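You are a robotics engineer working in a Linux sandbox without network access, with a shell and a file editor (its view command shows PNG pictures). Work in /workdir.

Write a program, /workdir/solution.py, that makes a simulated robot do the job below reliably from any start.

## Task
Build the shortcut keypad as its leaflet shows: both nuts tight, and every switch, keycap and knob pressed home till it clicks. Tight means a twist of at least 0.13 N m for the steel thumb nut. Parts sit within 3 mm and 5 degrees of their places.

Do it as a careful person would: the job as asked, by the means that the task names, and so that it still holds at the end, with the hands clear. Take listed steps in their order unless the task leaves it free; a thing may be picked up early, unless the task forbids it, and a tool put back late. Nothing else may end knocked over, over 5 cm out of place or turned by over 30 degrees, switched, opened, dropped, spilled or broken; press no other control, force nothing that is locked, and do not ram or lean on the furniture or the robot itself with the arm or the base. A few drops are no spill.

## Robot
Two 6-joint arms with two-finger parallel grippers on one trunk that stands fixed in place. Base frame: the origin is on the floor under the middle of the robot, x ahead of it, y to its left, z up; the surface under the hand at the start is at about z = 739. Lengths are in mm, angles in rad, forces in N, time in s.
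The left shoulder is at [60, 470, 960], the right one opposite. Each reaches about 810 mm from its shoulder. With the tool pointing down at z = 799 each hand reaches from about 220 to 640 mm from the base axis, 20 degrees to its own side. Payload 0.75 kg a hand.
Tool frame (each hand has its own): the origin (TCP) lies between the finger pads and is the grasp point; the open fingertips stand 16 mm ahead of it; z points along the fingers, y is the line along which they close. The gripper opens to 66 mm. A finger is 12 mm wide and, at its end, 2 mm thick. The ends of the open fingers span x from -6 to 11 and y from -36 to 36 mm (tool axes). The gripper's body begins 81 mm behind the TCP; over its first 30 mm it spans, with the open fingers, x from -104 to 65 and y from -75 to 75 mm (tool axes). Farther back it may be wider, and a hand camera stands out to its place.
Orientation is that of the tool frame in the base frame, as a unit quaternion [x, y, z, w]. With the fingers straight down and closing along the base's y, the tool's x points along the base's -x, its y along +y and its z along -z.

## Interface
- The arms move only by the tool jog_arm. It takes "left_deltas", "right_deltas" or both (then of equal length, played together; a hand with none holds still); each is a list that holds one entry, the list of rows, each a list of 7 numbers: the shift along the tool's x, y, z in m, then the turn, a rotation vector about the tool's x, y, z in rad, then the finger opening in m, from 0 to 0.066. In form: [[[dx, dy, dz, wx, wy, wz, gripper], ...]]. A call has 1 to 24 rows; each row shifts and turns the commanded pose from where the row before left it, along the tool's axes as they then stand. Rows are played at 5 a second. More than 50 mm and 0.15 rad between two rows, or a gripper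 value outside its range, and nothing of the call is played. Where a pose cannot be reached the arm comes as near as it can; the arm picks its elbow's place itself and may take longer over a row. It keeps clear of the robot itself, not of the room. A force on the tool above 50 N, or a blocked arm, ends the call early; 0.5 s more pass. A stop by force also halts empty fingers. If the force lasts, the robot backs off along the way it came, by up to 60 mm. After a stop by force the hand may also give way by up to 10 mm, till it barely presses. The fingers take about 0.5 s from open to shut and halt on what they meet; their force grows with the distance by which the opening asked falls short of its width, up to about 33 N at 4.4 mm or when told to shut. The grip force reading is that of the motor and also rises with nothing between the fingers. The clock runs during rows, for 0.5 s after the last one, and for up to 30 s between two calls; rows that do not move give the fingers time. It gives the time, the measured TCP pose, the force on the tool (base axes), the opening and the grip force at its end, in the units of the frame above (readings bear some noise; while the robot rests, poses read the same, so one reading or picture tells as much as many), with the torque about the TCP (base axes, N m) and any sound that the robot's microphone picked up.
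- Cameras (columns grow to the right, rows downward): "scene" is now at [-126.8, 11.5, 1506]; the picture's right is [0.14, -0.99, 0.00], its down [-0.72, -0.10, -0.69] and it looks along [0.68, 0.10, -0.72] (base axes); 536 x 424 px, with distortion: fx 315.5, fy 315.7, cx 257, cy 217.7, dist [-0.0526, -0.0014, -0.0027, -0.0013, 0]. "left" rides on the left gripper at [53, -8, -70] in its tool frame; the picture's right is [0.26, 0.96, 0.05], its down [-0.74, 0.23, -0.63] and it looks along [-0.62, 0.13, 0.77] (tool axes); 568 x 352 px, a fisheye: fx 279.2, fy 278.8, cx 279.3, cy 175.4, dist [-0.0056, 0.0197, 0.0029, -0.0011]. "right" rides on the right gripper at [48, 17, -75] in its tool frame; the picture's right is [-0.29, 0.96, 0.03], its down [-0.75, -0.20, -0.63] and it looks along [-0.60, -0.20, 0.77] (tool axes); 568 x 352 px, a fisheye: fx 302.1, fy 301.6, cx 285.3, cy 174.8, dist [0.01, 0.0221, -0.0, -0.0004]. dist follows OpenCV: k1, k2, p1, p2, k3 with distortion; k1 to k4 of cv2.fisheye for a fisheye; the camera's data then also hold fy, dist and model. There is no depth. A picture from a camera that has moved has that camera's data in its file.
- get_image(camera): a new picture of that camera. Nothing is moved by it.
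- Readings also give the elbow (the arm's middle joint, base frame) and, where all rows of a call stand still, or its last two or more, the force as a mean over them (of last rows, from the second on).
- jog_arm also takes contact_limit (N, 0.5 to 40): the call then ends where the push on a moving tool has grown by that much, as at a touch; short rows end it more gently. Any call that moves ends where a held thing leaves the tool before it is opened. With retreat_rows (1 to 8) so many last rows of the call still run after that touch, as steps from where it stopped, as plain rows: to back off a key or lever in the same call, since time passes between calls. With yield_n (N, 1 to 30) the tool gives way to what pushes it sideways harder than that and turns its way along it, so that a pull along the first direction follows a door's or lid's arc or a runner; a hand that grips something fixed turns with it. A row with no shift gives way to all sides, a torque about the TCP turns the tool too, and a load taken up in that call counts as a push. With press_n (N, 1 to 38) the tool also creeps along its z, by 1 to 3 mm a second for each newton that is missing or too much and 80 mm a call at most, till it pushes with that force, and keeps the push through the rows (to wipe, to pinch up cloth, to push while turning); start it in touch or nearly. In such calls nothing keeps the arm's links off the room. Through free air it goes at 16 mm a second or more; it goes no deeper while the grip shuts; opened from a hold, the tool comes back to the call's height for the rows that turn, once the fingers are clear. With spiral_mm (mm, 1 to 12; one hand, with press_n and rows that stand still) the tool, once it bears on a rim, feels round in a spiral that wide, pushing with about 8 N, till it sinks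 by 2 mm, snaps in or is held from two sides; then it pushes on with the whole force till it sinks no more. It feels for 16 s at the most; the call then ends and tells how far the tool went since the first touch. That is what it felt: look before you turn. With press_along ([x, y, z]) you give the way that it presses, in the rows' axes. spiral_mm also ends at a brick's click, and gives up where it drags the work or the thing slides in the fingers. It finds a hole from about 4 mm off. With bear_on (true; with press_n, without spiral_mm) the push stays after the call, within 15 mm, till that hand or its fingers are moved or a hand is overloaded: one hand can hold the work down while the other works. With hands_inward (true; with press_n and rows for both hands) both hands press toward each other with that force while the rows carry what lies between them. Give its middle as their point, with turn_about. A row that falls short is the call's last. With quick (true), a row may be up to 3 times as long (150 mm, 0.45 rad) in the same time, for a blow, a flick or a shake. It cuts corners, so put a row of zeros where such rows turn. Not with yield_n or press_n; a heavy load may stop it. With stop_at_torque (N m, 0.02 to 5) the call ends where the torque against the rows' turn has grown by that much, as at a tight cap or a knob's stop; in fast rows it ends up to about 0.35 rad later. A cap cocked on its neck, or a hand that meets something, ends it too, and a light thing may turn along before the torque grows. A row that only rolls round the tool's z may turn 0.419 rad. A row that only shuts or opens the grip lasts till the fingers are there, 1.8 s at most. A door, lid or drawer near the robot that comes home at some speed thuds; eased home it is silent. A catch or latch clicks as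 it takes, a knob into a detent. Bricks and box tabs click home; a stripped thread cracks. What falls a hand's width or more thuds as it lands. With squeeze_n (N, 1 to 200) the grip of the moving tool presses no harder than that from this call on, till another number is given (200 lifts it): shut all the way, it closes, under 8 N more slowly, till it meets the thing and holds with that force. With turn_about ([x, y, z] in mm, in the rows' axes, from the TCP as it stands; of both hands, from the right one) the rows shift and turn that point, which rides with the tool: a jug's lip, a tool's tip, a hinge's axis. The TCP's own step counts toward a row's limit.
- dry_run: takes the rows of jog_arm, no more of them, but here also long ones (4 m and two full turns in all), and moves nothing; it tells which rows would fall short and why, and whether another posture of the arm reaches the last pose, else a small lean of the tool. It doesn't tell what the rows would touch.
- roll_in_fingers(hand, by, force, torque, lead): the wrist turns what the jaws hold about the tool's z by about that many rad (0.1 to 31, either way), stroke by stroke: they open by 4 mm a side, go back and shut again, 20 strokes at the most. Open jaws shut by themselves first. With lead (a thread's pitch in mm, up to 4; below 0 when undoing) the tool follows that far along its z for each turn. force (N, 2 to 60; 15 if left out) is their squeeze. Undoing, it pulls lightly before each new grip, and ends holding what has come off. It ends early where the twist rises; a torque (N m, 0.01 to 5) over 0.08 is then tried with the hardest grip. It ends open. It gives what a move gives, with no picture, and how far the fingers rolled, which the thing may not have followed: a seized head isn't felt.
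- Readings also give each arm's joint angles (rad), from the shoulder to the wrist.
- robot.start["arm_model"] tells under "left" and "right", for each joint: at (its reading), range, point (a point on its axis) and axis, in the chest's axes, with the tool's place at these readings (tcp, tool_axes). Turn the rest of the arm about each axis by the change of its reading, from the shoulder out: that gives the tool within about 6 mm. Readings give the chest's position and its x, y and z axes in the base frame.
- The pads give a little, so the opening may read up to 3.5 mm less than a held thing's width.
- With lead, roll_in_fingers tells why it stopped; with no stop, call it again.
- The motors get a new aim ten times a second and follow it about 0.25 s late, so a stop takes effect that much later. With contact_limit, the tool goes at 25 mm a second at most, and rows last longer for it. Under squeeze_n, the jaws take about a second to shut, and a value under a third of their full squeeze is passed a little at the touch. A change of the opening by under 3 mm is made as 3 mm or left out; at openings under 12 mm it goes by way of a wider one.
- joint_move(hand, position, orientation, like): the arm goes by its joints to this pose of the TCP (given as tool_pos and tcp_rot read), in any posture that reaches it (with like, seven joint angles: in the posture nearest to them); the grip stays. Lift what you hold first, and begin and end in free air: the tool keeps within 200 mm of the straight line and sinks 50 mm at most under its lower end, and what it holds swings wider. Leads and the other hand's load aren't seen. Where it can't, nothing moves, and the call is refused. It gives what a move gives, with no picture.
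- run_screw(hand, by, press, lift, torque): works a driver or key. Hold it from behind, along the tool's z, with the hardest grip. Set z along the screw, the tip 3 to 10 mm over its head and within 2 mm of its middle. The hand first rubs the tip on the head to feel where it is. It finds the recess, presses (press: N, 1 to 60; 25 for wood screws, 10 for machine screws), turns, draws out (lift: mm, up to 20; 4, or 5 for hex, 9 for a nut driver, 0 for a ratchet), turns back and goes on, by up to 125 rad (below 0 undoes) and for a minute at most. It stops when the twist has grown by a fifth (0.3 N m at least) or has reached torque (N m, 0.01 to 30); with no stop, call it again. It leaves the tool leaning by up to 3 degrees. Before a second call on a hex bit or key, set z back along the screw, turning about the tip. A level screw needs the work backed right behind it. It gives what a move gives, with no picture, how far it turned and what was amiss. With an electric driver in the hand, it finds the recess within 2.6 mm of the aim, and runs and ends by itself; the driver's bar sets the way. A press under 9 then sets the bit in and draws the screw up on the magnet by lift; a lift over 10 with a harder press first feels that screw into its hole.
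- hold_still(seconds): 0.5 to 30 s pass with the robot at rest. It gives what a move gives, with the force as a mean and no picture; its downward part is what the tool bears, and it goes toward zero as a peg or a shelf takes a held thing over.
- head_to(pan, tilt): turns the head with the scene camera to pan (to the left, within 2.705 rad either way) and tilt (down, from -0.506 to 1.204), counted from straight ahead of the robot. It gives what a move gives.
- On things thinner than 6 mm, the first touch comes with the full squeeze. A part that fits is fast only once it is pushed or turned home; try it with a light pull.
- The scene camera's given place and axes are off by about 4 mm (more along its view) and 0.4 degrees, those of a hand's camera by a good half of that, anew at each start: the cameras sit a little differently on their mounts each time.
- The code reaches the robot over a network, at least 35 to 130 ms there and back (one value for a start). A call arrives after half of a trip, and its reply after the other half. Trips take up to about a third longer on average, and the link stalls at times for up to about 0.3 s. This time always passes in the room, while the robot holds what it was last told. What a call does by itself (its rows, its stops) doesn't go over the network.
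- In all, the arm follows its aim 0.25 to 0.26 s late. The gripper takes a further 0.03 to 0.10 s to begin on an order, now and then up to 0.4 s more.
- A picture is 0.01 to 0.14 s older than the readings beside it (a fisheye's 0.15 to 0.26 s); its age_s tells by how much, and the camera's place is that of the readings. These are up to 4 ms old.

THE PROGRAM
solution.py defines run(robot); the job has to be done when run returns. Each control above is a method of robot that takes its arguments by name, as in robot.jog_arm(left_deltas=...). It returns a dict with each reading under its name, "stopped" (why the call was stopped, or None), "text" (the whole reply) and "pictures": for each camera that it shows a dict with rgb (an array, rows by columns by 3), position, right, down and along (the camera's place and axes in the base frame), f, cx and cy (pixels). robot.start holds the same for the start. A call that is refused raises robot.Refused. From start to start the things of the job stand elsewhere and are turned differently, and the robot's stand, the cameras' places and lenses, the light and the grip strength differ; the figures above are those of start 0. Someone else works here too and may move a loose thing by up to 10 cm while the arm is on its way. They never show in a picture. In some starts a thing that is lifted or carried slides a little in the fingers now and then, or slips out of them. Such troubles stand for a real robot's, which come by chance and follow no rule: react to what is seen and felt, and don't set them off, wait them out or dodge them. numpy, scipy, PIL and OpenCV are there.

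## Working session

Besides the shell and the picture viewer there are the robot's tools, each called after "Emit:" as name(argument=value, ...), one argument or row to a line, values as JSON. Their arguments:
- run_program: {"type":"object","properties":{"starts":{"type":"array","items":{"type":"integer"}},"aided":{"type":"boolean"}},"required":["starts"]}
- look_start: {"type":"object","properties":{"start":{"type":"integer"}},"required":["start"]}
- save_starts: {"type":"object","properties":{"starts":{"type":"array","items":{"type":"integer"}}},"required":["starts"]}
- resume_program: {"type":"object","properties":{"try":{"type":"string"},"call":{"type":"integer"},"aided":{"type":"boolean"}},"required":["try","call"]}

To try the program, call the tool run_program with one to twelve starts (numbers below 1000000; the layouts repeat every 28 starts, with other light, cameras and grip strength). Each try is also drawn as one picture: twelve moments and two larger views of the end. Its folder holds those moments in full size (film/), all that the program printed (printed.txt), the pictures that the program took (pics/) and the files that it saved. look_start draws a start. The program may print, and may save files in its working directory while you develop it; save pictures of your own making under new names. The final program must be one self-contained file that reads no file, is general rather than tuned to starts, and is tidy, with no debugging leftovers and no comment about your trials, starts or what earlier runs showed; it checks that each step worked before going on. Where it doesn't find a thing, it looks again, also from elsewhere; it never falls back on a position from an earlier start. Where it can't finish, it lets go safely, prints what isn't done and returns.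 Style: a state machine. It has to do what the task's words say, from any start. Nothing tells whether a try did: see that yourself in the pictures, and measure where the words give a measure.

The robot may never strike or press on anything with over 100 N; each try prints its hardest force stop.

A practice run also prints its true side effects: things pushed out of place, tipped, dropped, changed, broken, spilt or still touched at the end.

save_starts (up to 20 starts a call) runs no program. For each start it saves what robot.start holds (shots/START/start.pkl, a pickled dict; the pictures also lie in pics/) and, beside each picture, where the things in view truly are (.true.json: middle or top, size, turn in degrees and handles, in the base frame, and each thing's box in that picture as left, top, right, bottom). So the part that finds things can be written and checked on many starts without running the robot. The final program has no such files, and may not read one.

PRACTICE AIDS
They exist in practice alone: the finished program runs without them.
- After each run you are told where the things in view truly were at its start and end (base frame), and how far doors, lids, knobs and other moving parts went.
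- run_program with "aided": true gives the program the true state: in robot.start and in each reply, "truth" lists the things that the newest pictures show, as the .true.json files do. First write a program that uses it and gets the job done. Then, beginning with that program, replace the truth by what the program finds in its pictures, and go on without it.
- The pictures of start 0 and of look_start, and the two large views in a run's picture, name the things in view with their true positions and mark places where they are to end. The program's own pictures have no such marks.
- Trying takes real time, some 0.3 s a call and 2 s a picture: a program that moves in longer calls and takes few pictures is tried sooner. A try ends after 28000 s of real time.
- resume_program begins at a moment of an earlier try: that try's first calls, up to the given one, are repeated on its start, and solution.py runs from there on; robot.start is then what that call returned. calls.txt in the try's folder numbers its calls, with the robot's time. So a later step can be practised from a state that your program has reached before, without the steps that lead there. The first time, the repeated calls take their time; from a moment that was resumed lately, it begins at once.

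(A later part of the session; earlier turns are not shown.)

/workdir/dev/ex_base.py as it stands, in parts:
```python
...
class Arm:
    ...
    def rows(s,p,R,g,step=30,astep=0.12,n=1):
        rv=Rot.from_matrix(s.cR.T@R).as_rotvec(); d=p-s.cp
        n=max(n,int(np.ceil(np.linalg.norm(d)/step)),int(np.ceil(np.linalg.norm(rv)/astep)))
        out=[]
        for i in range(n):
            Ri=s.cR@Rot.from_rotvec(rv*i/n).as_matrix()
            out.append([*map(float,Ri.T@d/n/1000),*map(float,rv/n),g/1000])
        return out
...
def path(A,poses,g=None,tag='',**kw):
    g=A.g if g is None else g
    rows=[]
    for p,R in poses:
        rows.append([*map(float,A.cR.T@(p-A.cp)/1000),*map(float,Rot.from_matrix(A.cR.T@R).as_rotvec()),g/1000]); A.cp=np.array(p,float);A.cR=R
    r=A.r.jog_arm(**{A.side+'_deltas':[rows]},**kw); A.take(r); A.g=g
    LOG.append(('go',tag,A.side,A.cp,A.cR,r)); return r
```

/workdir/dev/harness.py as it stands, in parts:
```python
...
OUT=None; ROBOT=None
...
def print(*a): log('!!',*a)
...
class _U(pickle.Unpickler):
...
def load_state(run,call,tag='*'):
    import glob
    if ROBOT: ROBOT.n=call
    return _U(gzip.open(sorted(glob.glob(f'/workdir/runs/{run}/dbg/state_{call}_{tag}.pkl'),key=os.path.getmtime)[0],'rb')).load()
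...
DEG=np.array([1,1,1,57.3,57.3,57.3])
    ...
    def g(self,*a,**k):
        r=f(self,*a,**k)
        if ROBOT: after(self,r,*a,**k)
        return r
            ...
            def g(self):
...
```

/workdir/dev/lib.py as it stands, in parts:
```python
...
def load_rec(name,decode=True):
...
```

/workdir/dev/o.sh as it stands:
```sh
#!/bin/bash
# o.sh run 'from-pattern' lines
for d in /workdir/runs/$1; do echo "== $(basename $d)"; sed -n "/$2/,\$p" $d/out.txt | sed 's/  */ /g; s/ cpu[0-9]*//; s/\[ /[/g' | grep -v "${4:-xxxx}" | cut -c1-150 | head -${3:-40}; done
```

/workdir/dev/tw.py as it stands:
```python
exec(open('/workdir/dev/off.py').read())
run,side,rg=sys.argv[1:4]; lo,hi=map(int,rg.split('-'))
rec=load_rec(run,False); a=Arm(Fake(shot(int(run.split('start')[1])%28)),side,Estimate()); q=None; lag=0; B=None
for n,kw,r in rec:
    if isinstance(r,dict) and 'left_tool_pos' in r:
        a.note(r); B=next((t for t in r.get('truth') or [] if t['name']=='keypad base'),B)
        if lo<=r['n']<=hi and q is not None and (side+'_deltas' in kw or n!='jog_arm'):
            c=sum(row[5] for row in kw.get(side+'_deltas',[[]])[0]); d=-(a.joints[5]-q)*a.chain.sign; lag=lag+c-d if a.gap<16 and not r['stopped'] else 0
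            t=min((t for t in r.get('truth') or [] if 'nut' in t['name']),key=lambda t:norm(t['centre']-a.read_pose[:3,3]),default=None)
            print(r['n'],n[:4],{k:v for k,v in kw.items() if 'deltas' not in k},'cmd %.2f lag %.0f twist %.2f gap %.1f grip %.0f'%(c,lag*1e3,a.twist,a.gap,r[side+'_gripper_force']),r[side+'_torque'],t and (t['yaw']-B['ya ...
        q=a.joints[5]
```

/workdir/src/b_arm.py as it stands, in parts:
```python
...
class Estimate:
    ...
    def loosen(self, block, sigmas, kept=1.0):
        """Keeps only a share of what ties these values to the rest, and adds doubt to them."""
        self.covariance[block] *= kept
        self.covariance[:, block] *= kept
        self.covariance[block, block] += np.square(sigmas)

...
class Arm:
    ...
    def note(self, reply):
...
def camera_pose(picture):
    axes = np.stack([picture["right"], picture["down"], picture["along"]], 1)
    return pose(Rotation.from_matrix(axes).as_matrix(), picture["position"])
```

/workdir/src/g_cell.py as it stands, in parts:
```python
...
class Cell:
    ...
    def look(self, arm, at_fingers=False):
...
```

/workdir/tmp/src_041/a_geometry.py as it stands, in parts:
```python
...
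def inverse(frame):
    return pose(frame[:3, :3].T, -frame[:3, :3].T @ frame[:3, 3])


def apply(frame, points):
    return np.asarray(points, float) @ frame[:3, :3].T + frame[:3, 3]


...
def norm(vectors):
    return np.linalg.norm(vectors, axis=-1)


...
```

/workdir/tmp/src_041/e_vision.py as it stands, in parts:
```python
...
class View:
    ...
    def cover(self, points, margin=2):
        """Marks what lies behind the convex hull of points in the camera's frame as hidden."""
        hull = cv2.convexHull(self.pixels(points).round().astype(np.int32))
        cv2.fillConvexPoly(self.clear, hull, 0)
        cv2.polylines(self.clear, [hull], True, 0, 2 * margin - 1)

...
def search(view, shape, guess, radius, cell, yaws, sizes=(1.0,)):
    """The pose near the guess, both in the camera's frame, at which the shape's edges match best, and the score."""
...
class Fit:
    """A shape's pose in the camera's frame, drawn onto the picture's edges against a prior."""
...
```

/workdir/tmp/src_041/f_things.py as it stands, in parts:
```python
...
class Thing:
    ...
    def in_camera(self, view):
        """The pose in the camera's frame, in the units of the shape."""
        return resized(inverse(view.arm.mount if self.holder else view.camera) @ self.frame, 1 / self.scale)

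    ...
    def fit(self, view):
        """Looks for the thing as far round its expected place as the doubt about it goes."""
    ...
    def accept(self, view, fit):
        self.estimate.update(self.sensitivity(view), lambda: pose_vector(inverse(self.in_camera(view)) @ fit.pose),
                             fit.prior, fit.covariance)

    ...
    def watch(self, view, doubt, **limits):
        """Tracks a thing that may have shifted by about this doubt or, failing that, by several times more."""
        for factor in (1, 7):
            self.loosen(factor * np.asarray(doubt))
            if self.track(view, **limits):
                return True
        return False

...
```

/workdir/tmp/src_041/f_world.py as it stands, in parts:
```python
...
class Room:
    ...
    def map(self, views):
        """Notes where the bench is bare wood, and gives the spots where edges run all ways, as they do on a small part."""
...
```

```bash
cd /workdir; for s in 29 31 32 37; do echo == $s; grep '!!' runs/042_start$s/out.txt | cut -c1-110; done; dev/o.sh 042_start32 'FIND thumb nut 1' 110 'FIND\|CARRY\|PICK'
```

```text
== 29
124 t208 !! circuit board: it does not sit at its place
167 t267 !! circuit board: it does not sit at its place
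508 t789 !! SKIP keycap 5
598 t982 !! thumb nut 1: it does not sink into its seat
1148 t1745 !! keycap 1: it does not sink into its seat
1210 t1841 !! keycap 1: it does not sink into its seat
1231 t1878 !! SKIP keycap 1
1267 t1924 !! keycap 2: it does not sink into its seat
1322 t1995 !! keycap 2: it does not sink into its seat
== 31
435 t713 !! thumb nut 1: it does not sit at its place
441 t719 !! SKIP thumb nut 1
718 t1124 !! switch 1: the hand does not get down to it
887 t1368 !! switch 3: it does not sit at its place
944 t1429 !! SKIP switch 3
1004 t1540 !! switch 4: it does not sit at its place
== 32
131 t216 !! keycap 3: the hand does not get down to it
147 t239 !! keycap 3: the hand does not get down to it
163 t260 !! keycap 3: the hand does not get down to it
169 t268 !! SKIP keycap 3
529 t781 !! thumb nut 1: it does not get tight
994 t1416 !! keycap 1: the hand does not get down to it
1017 t1447 !! keycap 1: the keypad is not where it was
1036 t1475 !! SKIP keycap 1
1068 t1519 !! keycap 2: the keypad is not where it was
1128 t1601 !! keycap 2: it does not sink into its seat
== 37
471 t695 !! thumb nut 1: it does not get tight
527 t768 !! thumb nut 1: it does not get tight
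718 t1018 !! thumb nut 2: it does not get tight
771 t1081 !! thumb nut 2: it does not get tight
940 t1309 !! switch 4: it is no longer there
1059 t1506 !! SKIP switch 4
1280 t1877 !! SKIP keycap 1
== 042_start32
311 t494 inspect thumb nut 0.74 tip0.0 [365.7 -317.2 -5. ] col7 0.15
315 t500 inspect thumb nut 0.80 tip0.0 [477.3 -447.9 -3.2] col7 0.16
315 t500 PLAN right via [289. -48.] lean -0.20 at [480. -445. 754.] hind 0.00
327 t513 unsettled [-0.51 0.28 -0.97 -0. ]
328 t514 gap 14.6
329 t516 SET_DOWN thumb nut 1
331 t522 move right [291. -44. 774.] miss [3.1 2. 2.1]
340 t534 inspect thumb nut 0.82 tip0.0 [287. -49.8 -4.1] col7 0.26
344 t541 inspect thumb nut 0.70 tip0.0 [364.9 -317.3 -3.9] col7 0.15
344 t541 PLAN right via [342. -42.] lean 0.00 at [366. -317. 754.] hind 0.00
351 t548 gap 14.3
352 t550 SET_DOWN thumb nut 1
362 t566 inspect thumb nut 0.81 tip0.0 [340.9 -44.3 -4.4] col7 0.23
366 t573 inspect thumb nut 0.83 tip0.0 [286.7 -49.5 -4. ] col7 0.22
366 t573 PLAN left direct lean 0.00 at [287. -50. 754.] hind 0.00
376 t590 gap 14.3
380 t598 at [-1.3 1.2 56.5 -0.4 -0.3 0.3] | steel thu 434 66 z59 yaw-137 tilt1
382 t600 at [0.1 0.2 39. -0.9 0.4 0.2] | steel thu 435 67 z41 yaw-137 tilt1
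382 t600 SEAT thumb nut 1
385 t608 fit part s0.68 v0.60 m3.1 [0.6 -0.1 0.9 -0.2 1.1 0. ]
385 t608 at [0.5 0.5 27.7 -0.8 1.8 -0.1] | steel thu 434 69 z30 yaw-126 tilt0
385 t608 START_THREAD thumb nut 1
388 t614 CHECK thumb nut 1
392 t621 sits [-0.3 -0.1 28.2 -1.7 0.6 0.1] | steel thu 435 70 z29 yaw-47 tilt0
392 t621 TIGHTEN thumb nut 1
394 t629 move right [426. -98. 792.] miss [3.9 2.1 2.4]
400 t636 press 12 [0.3 -0. 28.2 0.9 2.6 -179.8] [5.0, 5.1, 14.3]
404 t643 gap 13.9
416 t657 unsettled [0.08 0.01 -0.03 0. ]
417 t658 gap 14.3
427 t670 gap 14.3
436 t681 gap 14.3
446 t694 gap 14.6
458 t708 unsettled [0.09 -1.32 1.13 -0. ]
459 t709 gap 13.9
471 t723 unsettled [1.48 -0.68 0.6 -0. ]
472 t724 gap 14.3
484 t738 gap 14.6
489 t742 twist q0.96 0.053 gap 14.3
495 t748 twist q-1.44 0.096 gap 14.3
499 t751 twist q-2.24 0.135 gap 13.9
503 t754 twist q-2.36 0.094 gap 13.9
507 t758 twist q-2.48 0.132 gap 13.9
511 t761 twist q-2.60 0.107 gap 13.9
514 t766 gap 13.9
518 t769 twist q2.39 0.101 gap 13.9
522 t772 twist q2.27 0.115 gap 13.9
526 t776 twist q2.15 0.118 gap 13.9
529 t781 !! thumb nut 1: it does not get tight
529 t781 RECOVER thumb nut 1
531 t783 move left [433. 74. 828.] miss [1.3 -1.3 4.1]
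536 t790 CHECK thumb nut 1
541 t801 fit part s0.68 v1.00 m2.6 [-0.6 -0.6 1. -0. -0.7 0.1]
541 t801 sits [-0.3 0.8 23.7 -1.2 0.9 0.2] | steel thu 434 69 z25 yaw-104 tilt0
541 t801 TIGHTEN thumb nut 1
543 t808 move right [424. -99. 792.] miss [2.7 2.3 3.3]
548 t814 press 12 [0.6 -0.8 23.7 1.3 2. -179.7] [5.4, 4.3, 12.9]
555 t825 gap 14.6
559 t828 twist q1.75 0.143 gap 14.3
563 t831 twist q1.63 0.136 gap 13.9
567 t834 twist q1.51 0.166 gap 14.3
571 t838 twist q1.39 0.110 gap 14.6
575 t841 twist q1.27 0.065 gap 14.6
579 t844 twist q1.14 0.017 gap 14.3
583 t847 twist q1.02 0.050 gap 13.9
586 t853 CHECK thumb nut 1
591 t862 fit keypad s0.57 v0.96 m3.3 [0.2 -2. -0.2 -0.1 -0.1 0.7]
591 t862 sits [-0.6 0.3 24. -1.8 0.9 -0.2] | steel thu 431 69 z25 yaw-136 tilt0
591 t862 MAKE_ROOM thumb nut 2
591 t862 keypad [419. -27.] -> [419. -27.]
596 t872 inspect thumb nut 0.80 tip0.0 [340.1 -44.2 -3.3] col7 0.21
596 t872 PLAN right direct lean -0.00 at [341. -43. 755.] hind 0.00
603 t880 gap 14.3
607 t888 fit keypad s0.49 v0.87 m1.4 [0.7 -0.7 0.1 -0. 0. -0. ]
607 t888 at [-2.8 -0.2 57.4 -0.4 1.6 0. ] | steel thu 433 -126 z58 yaw-96 tilt1
609 t890 fit keypad s0.47 v0.80 m0.8 [0.2 -0. 0.1 0. 0. 0.2]
609 t890 at [-1.3 -1.1 39.6 -0.5 1. -0. ] | steel thu 431 -126 z40 yaw-96 tilt2
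609 t890 SEAT thumb nut 2
612 t897 fit keypad s0.49 v0.70 m0.7 [-0.1 -0.2 -0.2 0. -0.1 0. ]
612 t897 at [0.1 -0.1 28.8 0.1 1.6 -0.2] | steel thu 429 -127 z30 yaw-105 tilt0
612 t897 START_THREAD thumb nut 2
615 t903 CHECK thumb nut 2
619 t910 sits [-0.1 -0.5 29.1 -1.7 -0.8 -0. ] | steel thu 427 -126 z29 yaw-25 tilt0
619 t910 TIGHTEN thumb nut 2
621 t920 move left [423. 45. 792.] miss [3.7 -3.4 3.9]
625 t925 press 12 [-0.2 0.4 29.1 -0.7 -1.9 90.2] [3.4, -3.8, 13.5]
628 t932 fit keypad s0.41 v0.81 m0.5 [0.3 0.2 -0. 0. -0. -0. ]
630 t935 gap 13.9
641 t949 gap 14.6
652 t962 gap 13.9
663 t975 gap 14.3
673 t987 gap 14.3
682 t998 gap 13.9
691 t1009 gap 14.6
700 t1020 gap 13.9
708 t1027 twist q1.50 0.010 gap 13.9
712 t1030 twist q2.30 0.144 gap 13.9
716 t1034 twist q2.41 0.148 gap 13.9
720 t1037 twist q2.53 0.165 gap 13.9
724 t1040 twist q2.65 0.169 gap 13.9
727 t1045 gap 13.9
731 t1048 twist q-2.39 0.133 gap 13.9
735 t1051 twist q-2.27 0.122 gap 13.9
739 t1054 twist q-2.15 0.114 gap 13.9
742 t1060 CHECK thumb nut 2
748 t1072 sits [0.1 -0. 24.9 -1.2 -0.3 -0. ] | steel thu 425 -126 z25 yaw-76 tilt0
752 t1078 inspect switch 0.84 tip0.0 [543.7 -16.4 1.9] col1 0.08
752 t1078 PLAN right direct lean 0.40 at [542. -19. 768.] hind 0.07
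759 t1086 gap 12.9
762 t1090 at [1.2 0.7 47.8 -0.8 0.2 0.5] | blue key 402 45 z47 yaw179 tilt0
```

```bash
cd /workdir && for s in 29 31 32 37; do echo == $s; grep 'TIGHTEN\|twist' runs/042_start$s/out.txt | awk '/TIGHTEN/{printf "\n%s:",$1} /twist/{printf " %s(%s)",$5,$7}'; echo; done; python3 dev/tw.py 042_start32 left 484-586 | grep -v "cmd 0.00" | cut -c1-110; tail -5 runs/042_start32/printed.txt; ls runs/042_start32
```

```text
== 29

649: 0.069(14.2) 0.164(14.0) 0.228(14.0) 0.200(14.0) 0.270(14.0)
769: 0.123(14.0) 0.148(14.0) 0.230(14.0) 0.241(14.0)
== 31

544: 0.085(13.9) 0.123(13.9) 0.191(13.9) 0.189(13.9) 0.183(13.9) 0.150(13.9) 0.169(13.5) 0.137(13.5)
== 32

392: 0.053(14.3) 0.096(14.3) 0.135(13.9) 0.094(13.9) 0.132(13.9) 0.107(13.9) 0.101(13.9) 0.115(13.9) 0.118(13.9)
541: 0.143(14.3) 0.136(13.9) 0.166(14.3) 0.110(14.6) 0.065(14.6) 0.017(14.3) 0.050(13.9)
619: 0.010(13.9) 0.144(13.9) 0.148(13.9) 0.165(13.9) 0.169(13.9) 0.133(13.9) 0.122(13.9) 0.114(13.9)
== 37

362: 0.127(13.2) 0.095(13.2) 0.143(13.2) 0.128(13.2) 0.142(13.2) -0.009(13.2) 0.044(12.7)
483: 0.151(13.5) 0.155(13.8) 0.131(13.8) 0.072(13.5) 0.071(13.2) 0.131(13.2) 0.127(13.5)
540: 0.124(13.2) 0.151(13.5) 0.137(13.8) 0.128(13.8) 0.072(13.5) 0.057(13.5) 0.168(13.2)
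622: 0.106(13.2) 0.111(13.2) 0.042(13.2) 0.050(13.2) 0.067(13.2) 0.033(13.2) 0.114(13.2) 0.054(13.5)
729: 0.142(13.2) 0.140(13.5) 0.117(13.5) 0.124(13.5) 0.138(13.5) 0.130(13.5) 0.119(13.5)
782: 0.152(13.5) 0.167(13.5) 0.143(13.8) 0.045(13.8) -0.003(13.5) 0.068(13.2) 0.123(13.5)
485 jog_ {} cmd 0.80 lag 8 twist 0.02 gap 14.6 grip 33 [0.1, 0.11, 0.01] 236.0 -91.0 
486 jog_ {} cmd 0.80 lag 9 twist 0.09 gap 14.3 grip 33 [-0.27, -0.14, 0.1] 190.0 -91.0 
490 jog_ {} cmd 0.80 lag 12 twist 0.02 gap 14.3 grip 33 [-0.28, -0.19, 0.03] 145.0 -91.0 
491 jog_ {} cmd 0.80 lag 6 twist -0.00 gap 14.3 grip 33 [-0.2, -0.03, 0.0] 99.0 -91.0 
492 jog_ {} cmd 0.80 lag 21 twist 0.13 gap 14.3 grip 33 [-0.13, 0.06, 0.13] 55.0 -91.0 
496 jog_ {} cmd 0.80 lag 23 twist 0.15 gap 13.9 grip 34 [0.12, 0.2, 0.14] 21.0 -91.0 
500 jog_ {} cmd 0.12 lag 13 twist 0.12 gap 13.9 grip 33 [-0.11, -0.16, 0.13] 15.0 -91.0 
504 jog_ {} cmd 0.12 lag 17 twist 0.17 gap 13.9 grip 33 [0.15, 0.25, 0.16] 9.0 -91.0 
508 jog_ {} cmd 0.12 lag 12 twist 0.13 gap 13.9 grip 33 [-0.11, -0.12, 0.14] 2.0 -91.0 
513 jog_ {} cmd -5.11 lag 0 twist 0.02 gap 25.8 grip 0 [-0.09, -0.04, 0.02] 2.0 -91.0 
515 jog_ {} cmd 0.12 lag 34 twist 0.16 gap 13.9 grip 34 [-0.14, -0.01, 0.16] 0.0 -91.0 
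519 jog_ {} cmd 0.12 lag 31 twist 0.18 gap 13.9 grip 33 [-0.03, -0.01, 0.18] 354.0 -91.0 
523 jog_ {} cmd 0.12 lag 34 twist 0.21 gap 13.9 grip 33 [0.04, 0.06, 0.21] 348.0 -91.0 
528 jog_ {} cmd 0.01 lag 0 twist -0.01 gap 26.2 grip 0 [-0.13, -0.2, 0.0] 347.0 -91.0 
534 jog_ {} cmd 1.26 lag 0 twist -0.00 gap 33.0 grip 0 [0.01, -0.25, 0.01] 347.0 -91.0 
538 jog_ {} cmd 1.43 lag 0 twist 0.02 gap 66.0 grip 0 [-0.22, -0.12, 0.04] 347.0 -91.0 
540 jog_ {} cmd -1.19 lag 0 twist 0.01 gap 66.0 grip 0 [-0.06, 0.05, 0.0] 347.0 -91.0 
542 jog_ {} cmd -0.23 lag 0 twist -0.01 gap 66.0 grip 0 [-0.06, -0.3, 0.0] 347.0 -91.0 
549 jog_ {} cmd -1.67 lag 0 twist 0.01 gap 25.8 grip 0 [0.14, 0.22, 0.0] 347.0 -91.0 
551 jog_ {} cmd -0.00 lag 0 twist -0.02 gap 25.8 grip 0 [0.12, 0.17, -0.03] 347.0 -91.0 
554 jog_ {} cmd -0.00 lag 0 twist -0.00 gap 25.8 grip 0 [0.17, 0.08, -0.01] 347.0 -91.0 
556 jog_ {} cmd 0.80 lag 28 twist 0.20 gap 14.3 grip 33 [-0.19, -0.3, 0.22] 328.0 -91.0 
560 jog_ {} cmd 0.12 lag 19 twist 0.19 gap 13.9 grip 33 [0.1, 0.02, 0.19] 321.0 -91.0 
564 jog_ {} cmd 0.12 lag 25 twist 0.25 gap 14.3 grip 33 [0.02, -0.12, 0.25] 316.0 -91.0 
568 jog_ {} cmd 0.12 lag 25 twist 0.19 gap 14.6 grip 33 [0.08, 0.1, 0.18] 315.0 -91.0 
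572 jog_ {} cmd 0.12 lag 18 twist 0.09 gap 14.6 grip 32 [-0.12, -0.2, 0.1] 314.0 -90.0 
576 jog_ {} cmd 0.12 lag 11 twist 0.05 gap 14.3 grip 33 [-0.06, -0.1, 0.06] 314.0 -90.0 
580 jog_ {} cmd 0.12 lag 9 twist 0.08 gap 13.9 grip 33 [-0.12, -0.17, 0.09] 313.0 -90.0 
calls.txt
dbg
film
film.png
out.txt
pics
printed.txt
rec.pkl
solution.py
```

```bash
cd /workdir && dev/o.sh 042_start32 'FIND switch 6' 95 'FIND\|CARRY\|PICK\|move '
```

```text
== 042_start32
918 t1310 inspect switch 0.77 tip0.0 [555.9 91.3 -0.6] col6 0.17
918 t1310 PLAN left direct lean 0.40 at [554. 93. 765.] hind 0.15
925 t1318 gap 12.9
928 t1324 at [0.6 0.7 48.5 0.4 -0.5 0.1] | red key s 392 -71 z48 yaw88 tilt1
930 t1325 at [2. 1.6 32.4 0.3 -0.7 -0.3] | red key s 393 -72 z32 yaw88 tilt1
930 t1325 SEAT switch 6
932 t1328 fit keypad s0.50 v0.27 m0.5 [-0.2 0. -0. 0. -0. -0.1]
932 t1328 at [-0.6 -0.3 19.9 -0.3 -0. 0.6] | red key s 391 -69 z20 yaw89 tilt1
934 t1331 fit part s0.47 v0.65 m0.6 [-0.2 -0. 0. -0.1 0.5 0.3]
934 t1331 fit keypad s0.50 v0.27 m0.7 [-0.2 -0.2 -0.1 0. 0. -0. ]
934 t1331 at [-0.5 -0. 18.3 -0.2 0.4 0.3] | red key s 391 -69 z19 yaw88 tilt1
934 t1331 PRESS switch 6
935 t1333 press 8 [-1.3 -0.5 18.4 -0.3 0.5 0.2] [-0.6, 0.5, 10.7]
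936 t1334 >> heard: snap
936 t1334 press 16 [-3.7 -2.6 17.3 -0.7 1.1 0.2] [4.7, -8.5, 17.3]
937 t1335 press 0 [-4. -2.9 17.6 -0.8 1.1 -0. ] [-3.4, 3.9, -0.6]
939 t1338 CHECK switch 6
943 t1343 fit keypad s0.59 v0.41 m4.0 [-2.2 -1.5 -0.7 -0.1 0.1 -0.5]
943 t1343 fit keypad s0.57 v0.86 m2.6 [-1.3 -0.2 0.6 0. 0. 0. ]
943 t1343 sits [0.2 -0.1 17.6 1.2 -0.3 0.2] | red key s 388 -66 z18 yaw88 tilt0
947 t1349 inspect switch 0.87 tip0.0 [280. 99. 1.5] col7 0.21
947 t1349 PLAN right direct lean 0.10 at [281. 101. 766.] hind 0.03
953 t1361 fit part s0.54 v1.00 m3.1 [-0.6 0.1 -1.5 -0. -0. -0.4]
959 t1367 gap 12.9
962 t1372 fit part s0.48 v0.66 m0.8 [-0.5 0. 0.5 0.3 -0.2 -0.5]
962 t1372 at [-1.1 -0.9 48.3 0.2 -0.3 -0.4] | white key 389 -90 z46 yaw-2 tilt0
964 t1373 at [-0.4 -0.4 30.6 -0.6 0.9 0.4] | white key 388 -89 z30 yaw-1 tilt0
964 t1373 SEAT switch 7
966 t1376 at [-0.3 -0.9 22.9 -0.9 1.3 0. ] | white key 389 -88 z22 yaw-2 tilt0
968 t1380 at [0.7 0. 22.7 -0.5 1.5 -0.1] | white key 388 -88 z22 yaw-2 tilt0
970 t1383 at [-0.9 0.2 19.1 -0.8 1.8 -0.2] | white key 387 -89 z19 yaw-2 tilt0
970 t1383 PRESS switch 7
971 t1384 >> heard: snap
971 t1384 press 8 [-1.8 0.6 17.9 -0.8 1.9 -0.3] [7.9, 7.8, 13.3]
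972 t1385 press 0 [-2.2 0.6 18.1 -0.6 1.8 -0.2] [-1.5, 1.1, -3.4]
974 t1388 CHECK switch 7
978 t1394 sits [0.1 -0. 16.8 0.7 0.1 -0.1] | white key 387 -90 z18 yaw-2 tilt0
982 t1401 inspect keycap 0.70 tip3.1 [431.2 -335.6 -4.8] col1 0.08
982 t1401 PLAN right via [291. -51.] lean -0.70 at [425. -324. 749.] hind 0.00
994 t1416 unsettled [-1.09 -0.51 -3.64 -0. ]
994 t1416 !! keycap 1: the hand does not get down to it
994 t1416 RECOVER keycap 1
1004 t1431 inspect keycap 0.66 tip0.0 [431.3 -336.2 0.8] col1 0.08
1004 t1431 PLAN right direct lean 0.20 at [432. -336. 760.] hind 0.00
1012 t1439 gap 16.7
1015 t1445 at [-4.1 0.9 53.4 0.4 1.7 -0.4] | blue keyc 391 47 z52 yaw-2 tilt1
1017 t1447 fit keypad s0.22 v0.16 m0.6 [-0. -0.1 -0.2 0. -0. -0.1]
1017 t1447 fit keypad s0.30 v0.16 m0.8 [0.3 -1.6 -0.1 0. -0. -1.2]
1017 t1447 !! keycap 1: the keypad is not where it was
1017 t1447 RECOVER keycap 1
1020 t1451 SET_DOWN keycap 1
1030 t1468 inspect keycap 0.65 tip0.0 [432.9 -334.5 0.9] col1 0.08
1030 t1468 RECOVER keycap 1
1036 t1475 !! SKIP keycap 1
1040 t1481 inspect keycap 0.62 tip0.0 [540.3 -84.9 1.2] col2 0.06
1040 t1481 PLAN right direct lean 0.30 at [539. -85. 761.] hind 0.00
1047 t1490 gap 17.0
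1050 t1496 at [-0.9 -0.1 61.3 -0.1 1. 0.4] | orange ke 392 27 z59 yaw-92 tilt1
1052 t1498 at [-0.3 -0.7 43.3 -0. -0.3 -0.1] | orange ke 392 28 z42 yaw-92 tilt2
1052 t1498 SEAT keycap 2
1054 t1501 at [-1.2 0.3 33.8 0.4 -0.7 -0.2] | orange ke 391 27 z33 yaw-92 tilt2
1056 t1504 at [-0.9 -0.2 33.5 0.3 -1.6 0. ] | orange ke 392 29 z32 yaw-92 tilt2
1058 t1506 at [-0.8 -0.2 33.5 0.5 -2. -0.2] | orange ke 392 29 z32 yaw-93 tilt3
1060 t1509 at [-0.8 -0.1 33.4 0.9 -2.5 0.1] | orange ke 392 30 z32 yaw-92 tilt3
1062 t1511 at [-1. -0.1 33.9 1.2 -2.9 0.1] | orange ke 392 30 z32 yaw-92 tilt4
1064 t1514 at [-0.9 0.1 33.9 1.7 -3.4 0.2] | orange ke 392 31 z32 yaw-92 tilt4
1066 t1517 at [-0.9 -0.1 33.8 2.3 -4. -0. ] | orange ke 393 31 z32 yaw-93 tilt5
1068 t1519 fit keypad s0.34 v0.18 m0.4 [0. -0.2 -0. -0. 0. -0. ]
1068 t1519 fit keypad s0.34 v0.18 m0.1 [0.1 -0.3 -0. -0. 0. -0.1]
1068 t1519 !! keycap 2: the keypad is not where it was
1068 t1519 RECOVER keycap 2
1071 t1524 SET_DOWN keycap 2
1082 t1541 inspect keycap 0.62 tip0.0 [540.6 -84.4 1.6] col2 0.06
1082 t1541 RECOVER keycap 2
1092 t1553 inspect keycap 0.61 tip0.0 [540.7 -84.2 1.4] col2 0.06
1092 t1553 PLAN right direct lean 0.30 at [540. -84. 761.] hind 0.00
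1103 t1566 gap 17.0
1106 t1573 at [0.9 1.5 62.7 0.1 -0.1 0.6] | orange ke 390 35 z60 yaw-92 tilt1
1108 t1574 at [1.1 -0.2 44.4 -0.1 0.1 0.1] | orange ke 392 35 z43 yaw-92 tilt1
1108 t1574 SEAT keycap 2
1110 t1577 at [-1.1 0.1 33.8 -0. 0.2 -0.2] | orange ke 391 34 z33 yaw-92 tilt1
1112 t1580 at [1. -0.6 36.2 -0.2 -0.4 0.1] | orange ke 392 36 z35 yaw-92 tilt1
1114 t1582 at [-1.3 0.3 33.8 0.1 0.1 -0.1] | orange ke 391 34 z33 yaw-93 tilt1
1116 t1585 at [-0.9 -0.1 33.6 0.3 -0.6 -0.4] | orange ke 392 34 z32 yaw-93 tilt1
1118 t1588 at [-1. 0.2 33.8 0.5 -0.9 0. ] | orange ke 391 34 z33 yaw-92 tilt2
1120 t1590 at [-1. 0.3 33.8 0.4 -1.6 -0.1] | orange ke 391 34 z33 yaw-93 tilt2
1122 t1593 at [-0.9 -0.1 33.8 0.6 -2. -0. ] | orange ke 392 36 z32 yaw-93 tilt3
1124 t1596 fit keypad s0.52 v0.21 m3.4 [-1.8 -0.1 0.3 -0. -0. -0.1]
1124 t1596 at [-0.8 0.1 33.9 1. -2.6 0. ] | orange ke 392 37 z32 yaw-93 tilt4
1126 t1598 at [-0.7 -0.1 33.6 1. -3.1 0.1] | orange ke 392 38 z32 yaw-93 tilt4
1128 t1601 at [-0.8 0.1 33.8 1.1 -3.7 -0.3] | orange ke 392 39 z32 yaw-93 tilt5
1128 t1601 !! keycap 2: it does not sink into its seat
1128 t1601 RECOVER keycap 2
1131 t1605 SET_DOWN keycap 2
1142 t1622 inspect keycap 0.59 tip0.0 [541.2 -84.4 2.3] col2 0.07
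```

```bash
cd /workdir && cat > dev/tw2.py <<'E'
# per tighten episode: (nut turn in degrees since first grip : instantaneous twist)
exec(open('/workdir/dev/off.py').read())
for run in sys.argv[1:]:
    rec=load_rec(run,False); B=None; out={}; st={}
    for n,kw,r in rec:
        if n=='jog_arm' and isinstance(r,dict):
            B=next((t for t in r.get('truth') or [] if t['name']=='keypad base'),B)
            side=list(kw)[0].split('_')[0]; rows=np.array(kw[side+'_deltas'][0])
            if not rows[:,:5].any() and rows[0,5]>0.05 and rows[0,6]==0:
                P=np.array(r[side+'_tool_pos']); z=Rotation.from_quat(r[side+'_tcp_rot']).as_matrix()[:,2]
                t=min((t for t in r.get('truth') or [] if 'nut' in t['name']),key=lambda t:norm(t['centre']-P),default=None)
                a=t['yaw']-B['yaw'] if t else 0; last,tot=st.get(side,(a,0)); d=(last-a+20)%360-20; st[side]=(a,tot+d)
                out.setdefault(side,[]).append((r['n'],tot+d,-z@r[side+'_torque'],np.degrees(rows[:,5].sum())-d))
    for side,L in out.items():
        i=next((i for i in range(len(L)-1) if L[i][2]>0.09 and L[i+1][2]>0.09),len(L)); f=[l[2] for l in L[:i]]
        print(run,side,'free %.3f+-%.3f max %.2f'%(np.mean(f),np.std(f),max(f)),'seat at %d:'%L[i-1][1],' '.join('%d:%.2f%s'%(l[1]-L[i-1][1],l[2],'*'*bool(l[3]>4)) for l in L[i-1:]))
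E
python3 dev/tw2.py 042_start{29,31,32,37}
```

```text
042_start29 left free 0.022+-0.030 max 0.09 seat at 1466: 0:0.04 43:0.22 49:0.31 55:0.27 59:0.34
042_start29 right free 0.008+-0.032 max 0.07 seat at 1450: 0:-0.00 46:0.15 54:0.19 60:0.30 67:0.33
042_start31 right free 0.051+-0.000 max 0.05 seat at 0: 0:0.05*
042_start31 left free 0.030+-0.030 max 0.08 seat at 0: 0:0.04* 0:0.15* 0:0.20* 0:0.28* 0:0.29* 0:0.29* 0:0.27* 0:0.27* 0:0.25*
042_start32 left free 0.028+-0.026 max 0.09 seat at 2105: 0:-0.00 44:0.13 78:0.15* 84:0.12 90:0.17 97:0.13 99:0.16* 105:0.18 111:0.21 131:0.20* 138:0.19 143:0.25 144:0.19* 145:0.09* 145:0.05* 146:0.08*
042_start32 right free 0.026+-0.026 max 0.08 seat at 2095: 0:0.06 45:0.10 87:0.19 94:0.18 101:0.24 107:0.23 108:0.16* 111:0.23 117:0.19
042_start37 right free 0.020+-0.029 max 0.09 seat at 1500: 0:0.09 45:0.20 52:0.17 59:0.22 64:0.20 68:0.26 69:0.08* 69:0.10* 85:0.25* 86:0.23* 87:0.16* 87:0.09* 87:0.11* 87:0.18* 89:0.19* 96:0.03* 100:0.15* 101:0.22* 102:0.15* 103:0.16* 103:0.07* 103:0.12* 103:0.22*
042_start37 left free 0.026+-0.032 max 0.10 seat at 1416: 0:0.09* 44:0.14 50:0.11 57:0.08 63:0.14 69:0.11 76:0.11 83:0.11 101:0.19* 108:0.22 115:0.21 121:0.21 128:0.21 133:0.20 136:0.19 147:0.07* 153:0.08* 157:0.19* 159:0.26* 160:0.21* 160:0.08* 160:-0.02* 161:0.11* 161:0.18*
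```

```bash
cd /workdir && python3 dev/show.py 042_start32 2 1.5 1015 1017 1054 1068
```

```text
[1015, 1017, 1054, 1068]
```

View /workdir/tmp/m.png

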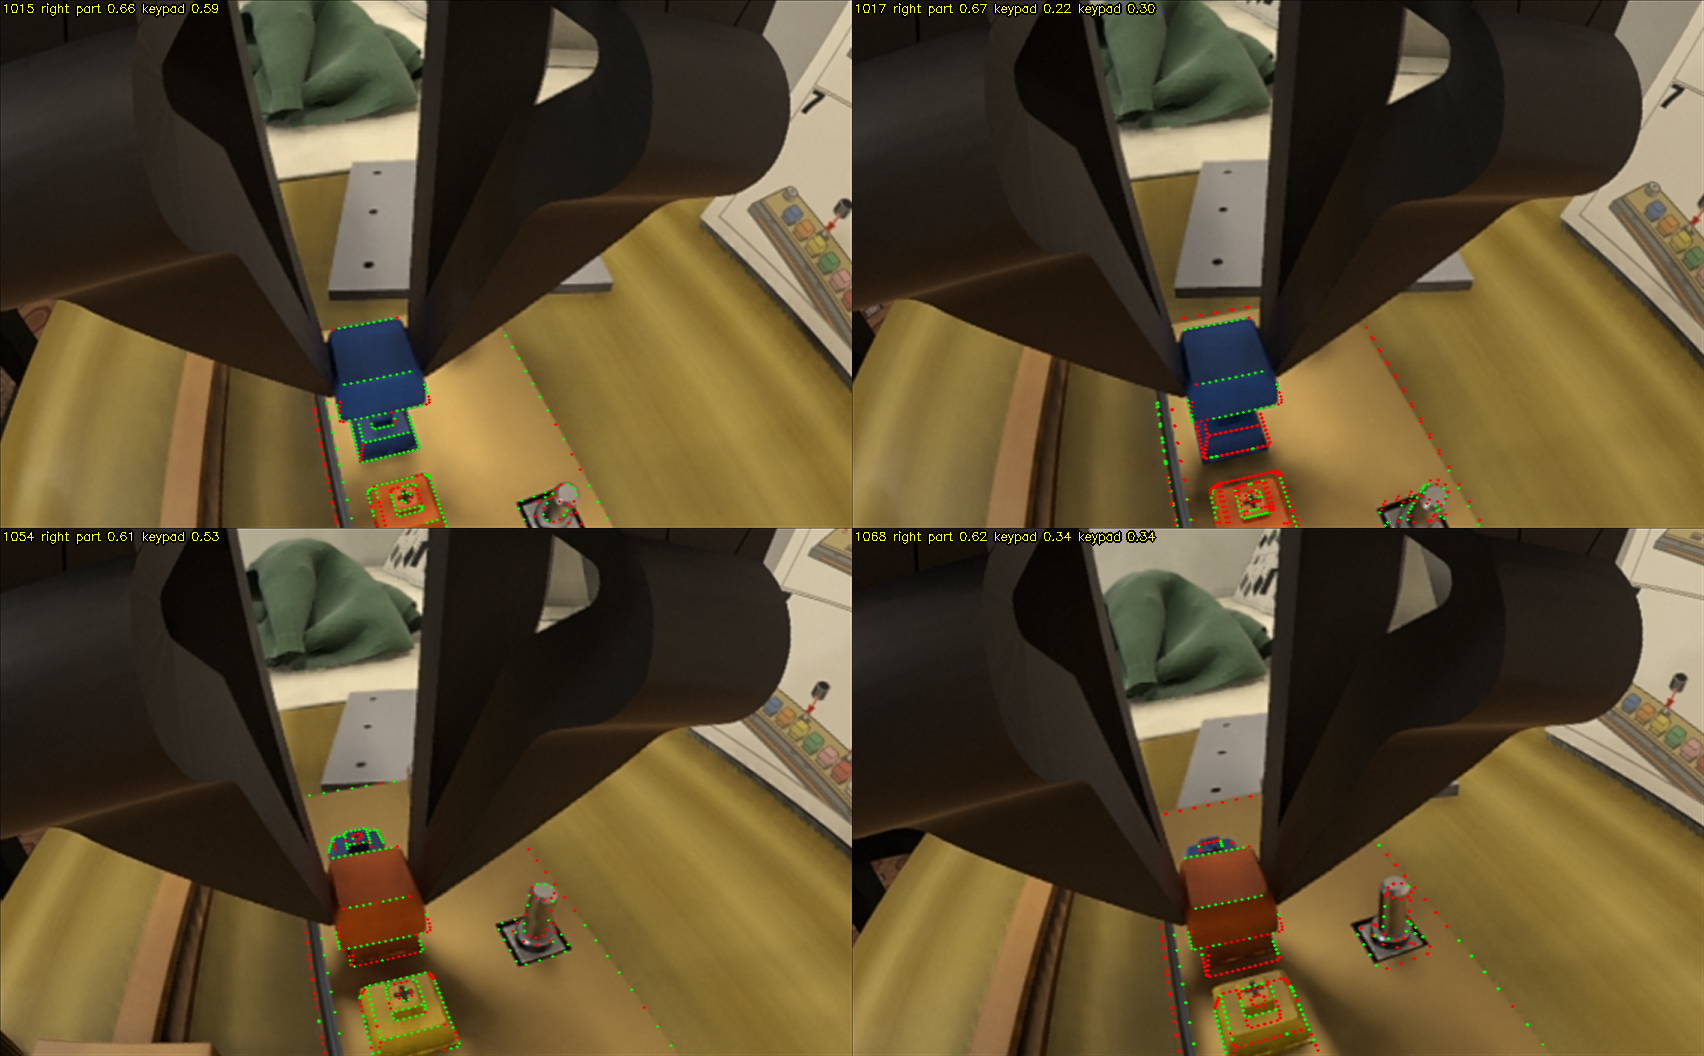

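```bash
cd /workdir && cat > dev/calls.py <<'E'
import sys; sys.path.insert(0,'/workdir/dev')
from lib import *
run,rg=sys.argv[1:3]; a,b=map(int,rg.split('-'))
for n,kw,r in load_rec(run,False):
    if isinstance(r,dict) and a<=r['n']<=b:
        B=next((t for t in r.get('truth') or [] if t['name']=='keypad base'),None); B=B and (B['centre'],B['yaw'],B['tilt'])
        if n=='get_image': p=r['pictures'][kw['camera']]; print(r['n'],'pic',np.round(p['position'],1),p.get('age_s'),B)
        elif n=='jog_arm':
            s=list(kw)[0].split('_')[0]; rows=np.array(kw[s+'_deltas'][0]); print(r['n'],'t',r['t'],s,len(rows),'rows',(rows[:,:6].sum(0)*1e3).round(1),'->',r[s+'_tool_pos'],r[s+'_contact_force'],r[s+'_finger_gap'],B)
E
python3 dev/calls.py 042_start32 1013-1019; dev/o.sh 042_start29 'THREAD circuit' 42 'FIND\|CARRY\|PICK\|move '
```

```text
1013 t 1440.8 right 5 rows [-12.4   1.1 -31.2  -2.2 -23.4   0.2] -> [429.2, -339.1, 779.8] [-1.2, 0.5, -6.6] 16.7 ([406.0, -20.0, 752.0], -92.0, 0)
1014 t 1445.2 right 19 rows [ -260.2   264.2    40.3  -214.1    61.4 -1009.3] -> [392.9, 46.0, 807.9] [-9.9, -14.9, 1.0] 16.7 ([406.0, -20.0, 752.0], -92.0, 0)
1015 pic [381.2 -12.7 867.8] 0.232 ([406.0, -20.0, 752.0], -92.0, 0)
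1016 t 1446.8 right 4 rows [ -0.6  -3.7   4.3  12.1 -36.4  -2.5] -> [394.7, 49.2, 797.3] [5.1, 9.4, 0.0] 16.7 ([406.0, -20.0, 752.0], -92.0, 0)
1017 pic [382.  -11.3 854.7] 0.234 ([406.0, -20.0, 752.0], -92.0, 0)
1018 t 1447.8 left 1 rows [0. 0. 0. 0. 0. 0.] -> [320.8, 433.9, 902.6] [-2.0, 0.1, -3.1] 66.0 ([406.0, -20.0, 752.0], -92.0, 0)
1019 t 1448.8 left 2 rows [ 0.5 -0.3  0.1 -0.1  2.  -0.1] -> [320.8, 433.8, 902.6] [0.6, 0.5, -2.8] 66.0 ([406.0, -20.0, 752.0], -92.0, 0)
== 042_start29
108 t182 THREAD circuit board
114 t188 at [0.1 0.9 37.1 -0.4 -0.9 0. ] [0.1 0.9 35.5] [0.1 0.9 38.5] | keypad ci 494 -1 z34 yaw-85 tilt1
116 t193 at [-2. -3.6 23.7 -1.1 -0.2 0. ] [-2. -3.8 23.1] [-2. -3.6 23.9] | keypad ci 490 1 z21 yaw-85 tilt1
119 t198 CHECK circuit board
124 t208 fit board s0.52 v0.98 m3.1 [1.2 -0.3 -1.7 0.1 -0.7 -0.1]
124 t208 sits [-0.7 -0.4 20.4 1.7 -0.1 -0.1] | keypad ci 490 0 z19 yaw-85 tilt0
124 t208 !! circuit board: it does not sit at its place
124 t208 RECOVER circuit board
131 t219 MAKE_ROOM circuit board
131 t219 keypad [486. -3.] -> [486. -3.]
133 t220 PLAN left direct lean 0.40 at [498. 37. 775.] hind 5.42
144 t235 gap 9.5
147 t239 at [0.1 -51.9 52.6 -1.7 0. 0. ] [0.1 -52.7 52.3] [0.1 -52.7 52.2] | keypad ci 438 -5 z49 yaw-85 tilt1
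149 t240 at [0. -39.1 47.7 -0.2 -0.1 -0.1] [0. -39.6 47.4] [0. -39.8 47.8] | keypad ci 451 -5 z46 yaw-85 tilt1
149 t240 THREAD circuit board
155 t248 unsettled [-0.18 -0.23 0.82 -0. ]
156 t248 at [0.2 -0.5 36.6 -0.5 1.3 0.2] [0.2 -0.9 38.8] [0.2 -0.2 34.2] | keypad ci 489 -1 z32 yaw-85 tilt2
158 t252 at [-1. -1.7 27.9 -1. 1.3 0.2] [-1.1 -2. 30. ] [-1.1 -1.4 25.4] | keypad ci 488 0 z24 yaw-85 tilt2
160 t257 at [-2.2 -3.6 24. -1.1 1.4 -0.4] [-2.1 -3. 26.2] [-2.1 -4.4 21.3] | keypad ci 486 1 z20 yaw-85 tilt2
163 t263 CHECK circuit board
167 t267 fit board s0.53 v0.98 m2.8 [0.5 -0.1 -1.5 0.5 -0.5 -0. ]
167 t267 sits [-0.9 -0.3 20.7 1.7 0.1 -0.1] | keypad ci 486 1 z19 yaw-85 tilt0
167 t267 !! circuit board: it does not sit at its place
167 t267 RECOVER circuit board
174 t279 fit keypad s0.45 v0.95 m1.0 [-0.8 0.2 -0.1 -0. 0. 0. ]
174 t279 fit keypad s0.44 v0.95 m0.3 [-0.8 0.5 -0.1 -0. 0. 0.2]
174 t279 fit keypad s0.43 v0.95 m0.2 [-0.8 0.5 -0.1 -0. 0. 0.2]
176 t282 MAKE_ROOM circuit board
176 t282 keypad [481. 1.] -> [481. 1.]
178 t285 PLAN left direct lean 0.40 at [494. 38. 776.] hind 5.00
190 t302 gap 9.5
193 t305 at [-3.2 -53.1 51.6 -1.9 0. -0.4] [-3.2 -53.2 51.2] [-3.2 -54.7 51.2] | keypad ci 432 0 z49 yaw-86 tilt1
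195 t307 at [0.7 -41.5 48.1 -0.5 -0.2 -0.4] [0.8 -41.4 47.7] [0.8 -43. 48.3] | keypad ci 443 -4 z47 yaw-86 tilt0
195 t307 THREAD circuit board
198 t310 at [0.3 0.1 36.3 -0.5 1.2 -0. ] [0.3 0.1 38.3] [0.3 0. 34.1] | keypad ci 484 0 z33 yaw-86 tilt1
200 t315 at [-0.8 -3.3 26.7 -1.5 1.4 0.2] [-0.8 -3.7 28.8] [-0.9 -3. 24. ] | keypad ci 481 1 z23 yaw-85 tilt2
202 t320 at [-2.2 -5.6 23.1 -1.5 1.5 -0.2] [-2.2 -5.2 25.5] [-2.2 -6.1 20.1] | keypad ci 479 2 z19 yaw-86 tilt2
205 t325 CHECK circuit board
209 t330 sits [-0.4 -0.7 19.2 -0.4 -0.1 -0.1] | keypad ci 478 2 z19 yaw-86 tilt0
212 t336 PLAN right direct lean -0.10 at [318. -159. 761.] hind 0.00
219 t344 gap 56.5
223 t353 at [0.2 -52.4 53.5 0.2 -0.1 0.4] [0.1 -54.1 53.4] [0.1 -52.6 53.8] | switch pl 426 -3 z51 yaw-85 tilt1
```

```bash
cd /workdir && cat dev/sv.py; cat > dev/rp.py <<'E'
# offline replay: feeds recorded replies to a saved job state (valid while the calls' kinds stay the same)
exec(open('/workdir/dev/off.py').read())
for _f in ('rec','harness'): exec(compile(open(f'/workdir/dev/{_f}.py').read(),_f,'exec'))
class Done(Exception): pass
_RECS={}
def calls_of(run):
    if run not in _RECS: _RECS.clear(); _RECS[run]={r['n']:(n,kw,r) for n,kw,r in load_rec(run,False) if isinstance(r,dict)}
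    return _RECS[run]
class Replay:
    class Refused(Exception): pass
    def __init__(s,run,n): s.C=calls_of(run); s.n=n; s.t=0; s.truth=None; s.fits=[]
    def put(s,name,kw,r): s.fits.append((kw,r))
    def __getattr__(s,name):
        if name.startswith('__'): raise AttributeError(name)
        def f(**kw):
            s.n+=1; n,_,r=s.C[s.n]
            if n!=name: raise Done((s.n,n,name))
            s.t=r.get('t',s.t); s.truth=r.get('truth') or s.truth
            return {**r,'pictures':{k:{**c,'rgb':cv2.imdecode(c['png'],1)} for k,c in r['pictures'].items()}}
        return f
def replay(run,call,tag='*'):
    global ROBOT,OUT,JOB
    ROBOT=Replay(run,call); OUT=sys.stdout; JOB=load_state(run,call,tag); return JOB
def view_at(job,n):
    C=ROBOT.C; arm=next(a for a in job.cell.arms if a.side==C[n][1]['camera']); m=max(k for k in C if k<n and C[k][0]=='jog_arm')
    arm.note(C[m][2]); ROBOT.n=n-1; return job.cell.look(arm)
def states(run,tag): return sorted(int(f.split('_')[-1-len(tag.split('_'))]) for f in glob.glob(f'/workdir/runs/{run}/dbg/state_*[0-9]_{tag}.pkl'))
E
cat > tmp/n.py <<'E'
exec(open('/workdir/dev/rp.py').read())
j=replay('042_start32',1013); C=ROBOT.C; D=[]
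for n,(nm,kw,r) in C.items():
    if nm=='get_image' and kw['camera']!='scene' and C[n-1][0]=='jog_arm':
        a=next(a for a in j.cell.arms if a.side==kw['camera']); a.note(C[n-1][2]); d=apply(camera_pose(r['pictures'][a.side])@inverse(a.bracket),[0,0,0])-a.read_pose[:3,3]; D.append((norm(d),n))
        if n in(1015,1017): print(n,d)
print(np.percentile([d[0] for d in D],[50,90,99]),sorted(D)[-8:]); print([C[k][2]['right_tool_pos'] for k in (1016,1018,1019)])
for n in (1015,1017):
    v=view_at(j,n); j.thing.watch(v,j.cell.SLIP,support=0.4,in_view=0.15); v.cover(apply(j.thing.in_camera(v),j.thing.shape.points))
    k=j.keypad; k.loosen(j.cell.NUDGE); f=k.fit(v); print(n,f.support,f.change*DEG,np.sqrt(np.diag(f.prior))*DEG)
    e=k.in_camera(v); s,st=search(v,k.shape,e,8,0.8,[0]); g=Fit(v,k.shape,st,e,f.prior*25,(4,3,2,2)); print(s,g.support,g.change*DEG)
    k.accept(v,f)
E
python3 tmp/n.py
```

```text
exec(open('/workdir/dev/off.py').read())
class _U(pickle.Unpickler):
    def persistent_load(s,p): return None if p[0]=='robot' else globals()[p[1]]
class Replay:
    def get_image(s,camera): return {'pictures':{camera:s.p}}
def survey_of(s,run='03[58]',upto=None):
    d=rundir(f'{run}_start{s}'); st=sorted(int(f.split('_')[-1][:-4]) for f in glob.glob(d+'/state_*'))
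    c=_U(open(f'{d}/state_{upto or st[-1]}.pkl','rb')).load(); c.robot=Replay(); rec=load_rec(os.path.basename(d)); views=[]
    for i,cam,p,l in pics(rec):
        if cam=='scene' or rec[i][2]['n']>(upto or 1e9): continue
        a=c.arms[cam=='right']; a.clicks=0; a.note(l); a.errors[a.DRIFT]=0; c.robot.p=p; v=c.look(a); v.n=rec[i][2]['n']; v.calib=v.n<=st[0]; views.append(v)
    T=truth_of([e for e in rec if isinstance(e[2],dict) and e[2]['n']<=(upto or 1e9)])
    return c,views,T
def small(T): return [t for t in T if any(w in t['name'] for w in ('key switch','keycap','knob','nut'))]
ALL=list(range(28,41))
1013 t0 !! 1015 [-0.03  0.17  0.3 ]
1013 t0 !! 1017 [-0.4   0.18 -0.22]
1013 t0 !! [0.39 0.61 0.82] [(np.float64(0.7500401469407978), 360), (np.float64(0.767190909882562), 42), (np.float64(0.7925929244817639), 104), (np.float64(0.8002206924317232), 900), (np.float64(0.8256528032916989), 58), (np.float64(0.8899234336104315), 941), (np.float64(0.997943758754624), 226), (np.float64(1.4715529746710008), 286)]
1013 t0 !! [[394.7, 49.2, 797.3], [394.7, 49.1, 797.1], [394.7, 49.1, 797.1]]
1015 t0 !! 1015 0.594925959325755 [ 0.12 -0.28  0.46  0.04  0.07  0.05] [0.83 0.87 0.5  0.15 0.15 0.34]
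1015 t0 !! 0.0989188551902771 0.6495341721645229 [ 0.45 -0.31  1.22  0.37  0.05 -0.04]
1017 t0    fit keypad s0.22 v0.16 m0.6 [-0.  -0.1 -0.2  0.  -0.  -0.1]
1017 t0 !! 1017 0.2164846488077794 [-0.04 -0.1  -0.15  0.02 -0.03 -0.1 ] [0.58 0.61 0.39 0.15 0.14 0.35]
1017 t0 !! 0.08121831715106964 0.5482826301508004 [ 0.91 -0.58 -0.74  0.08  0.06  0.02]
```

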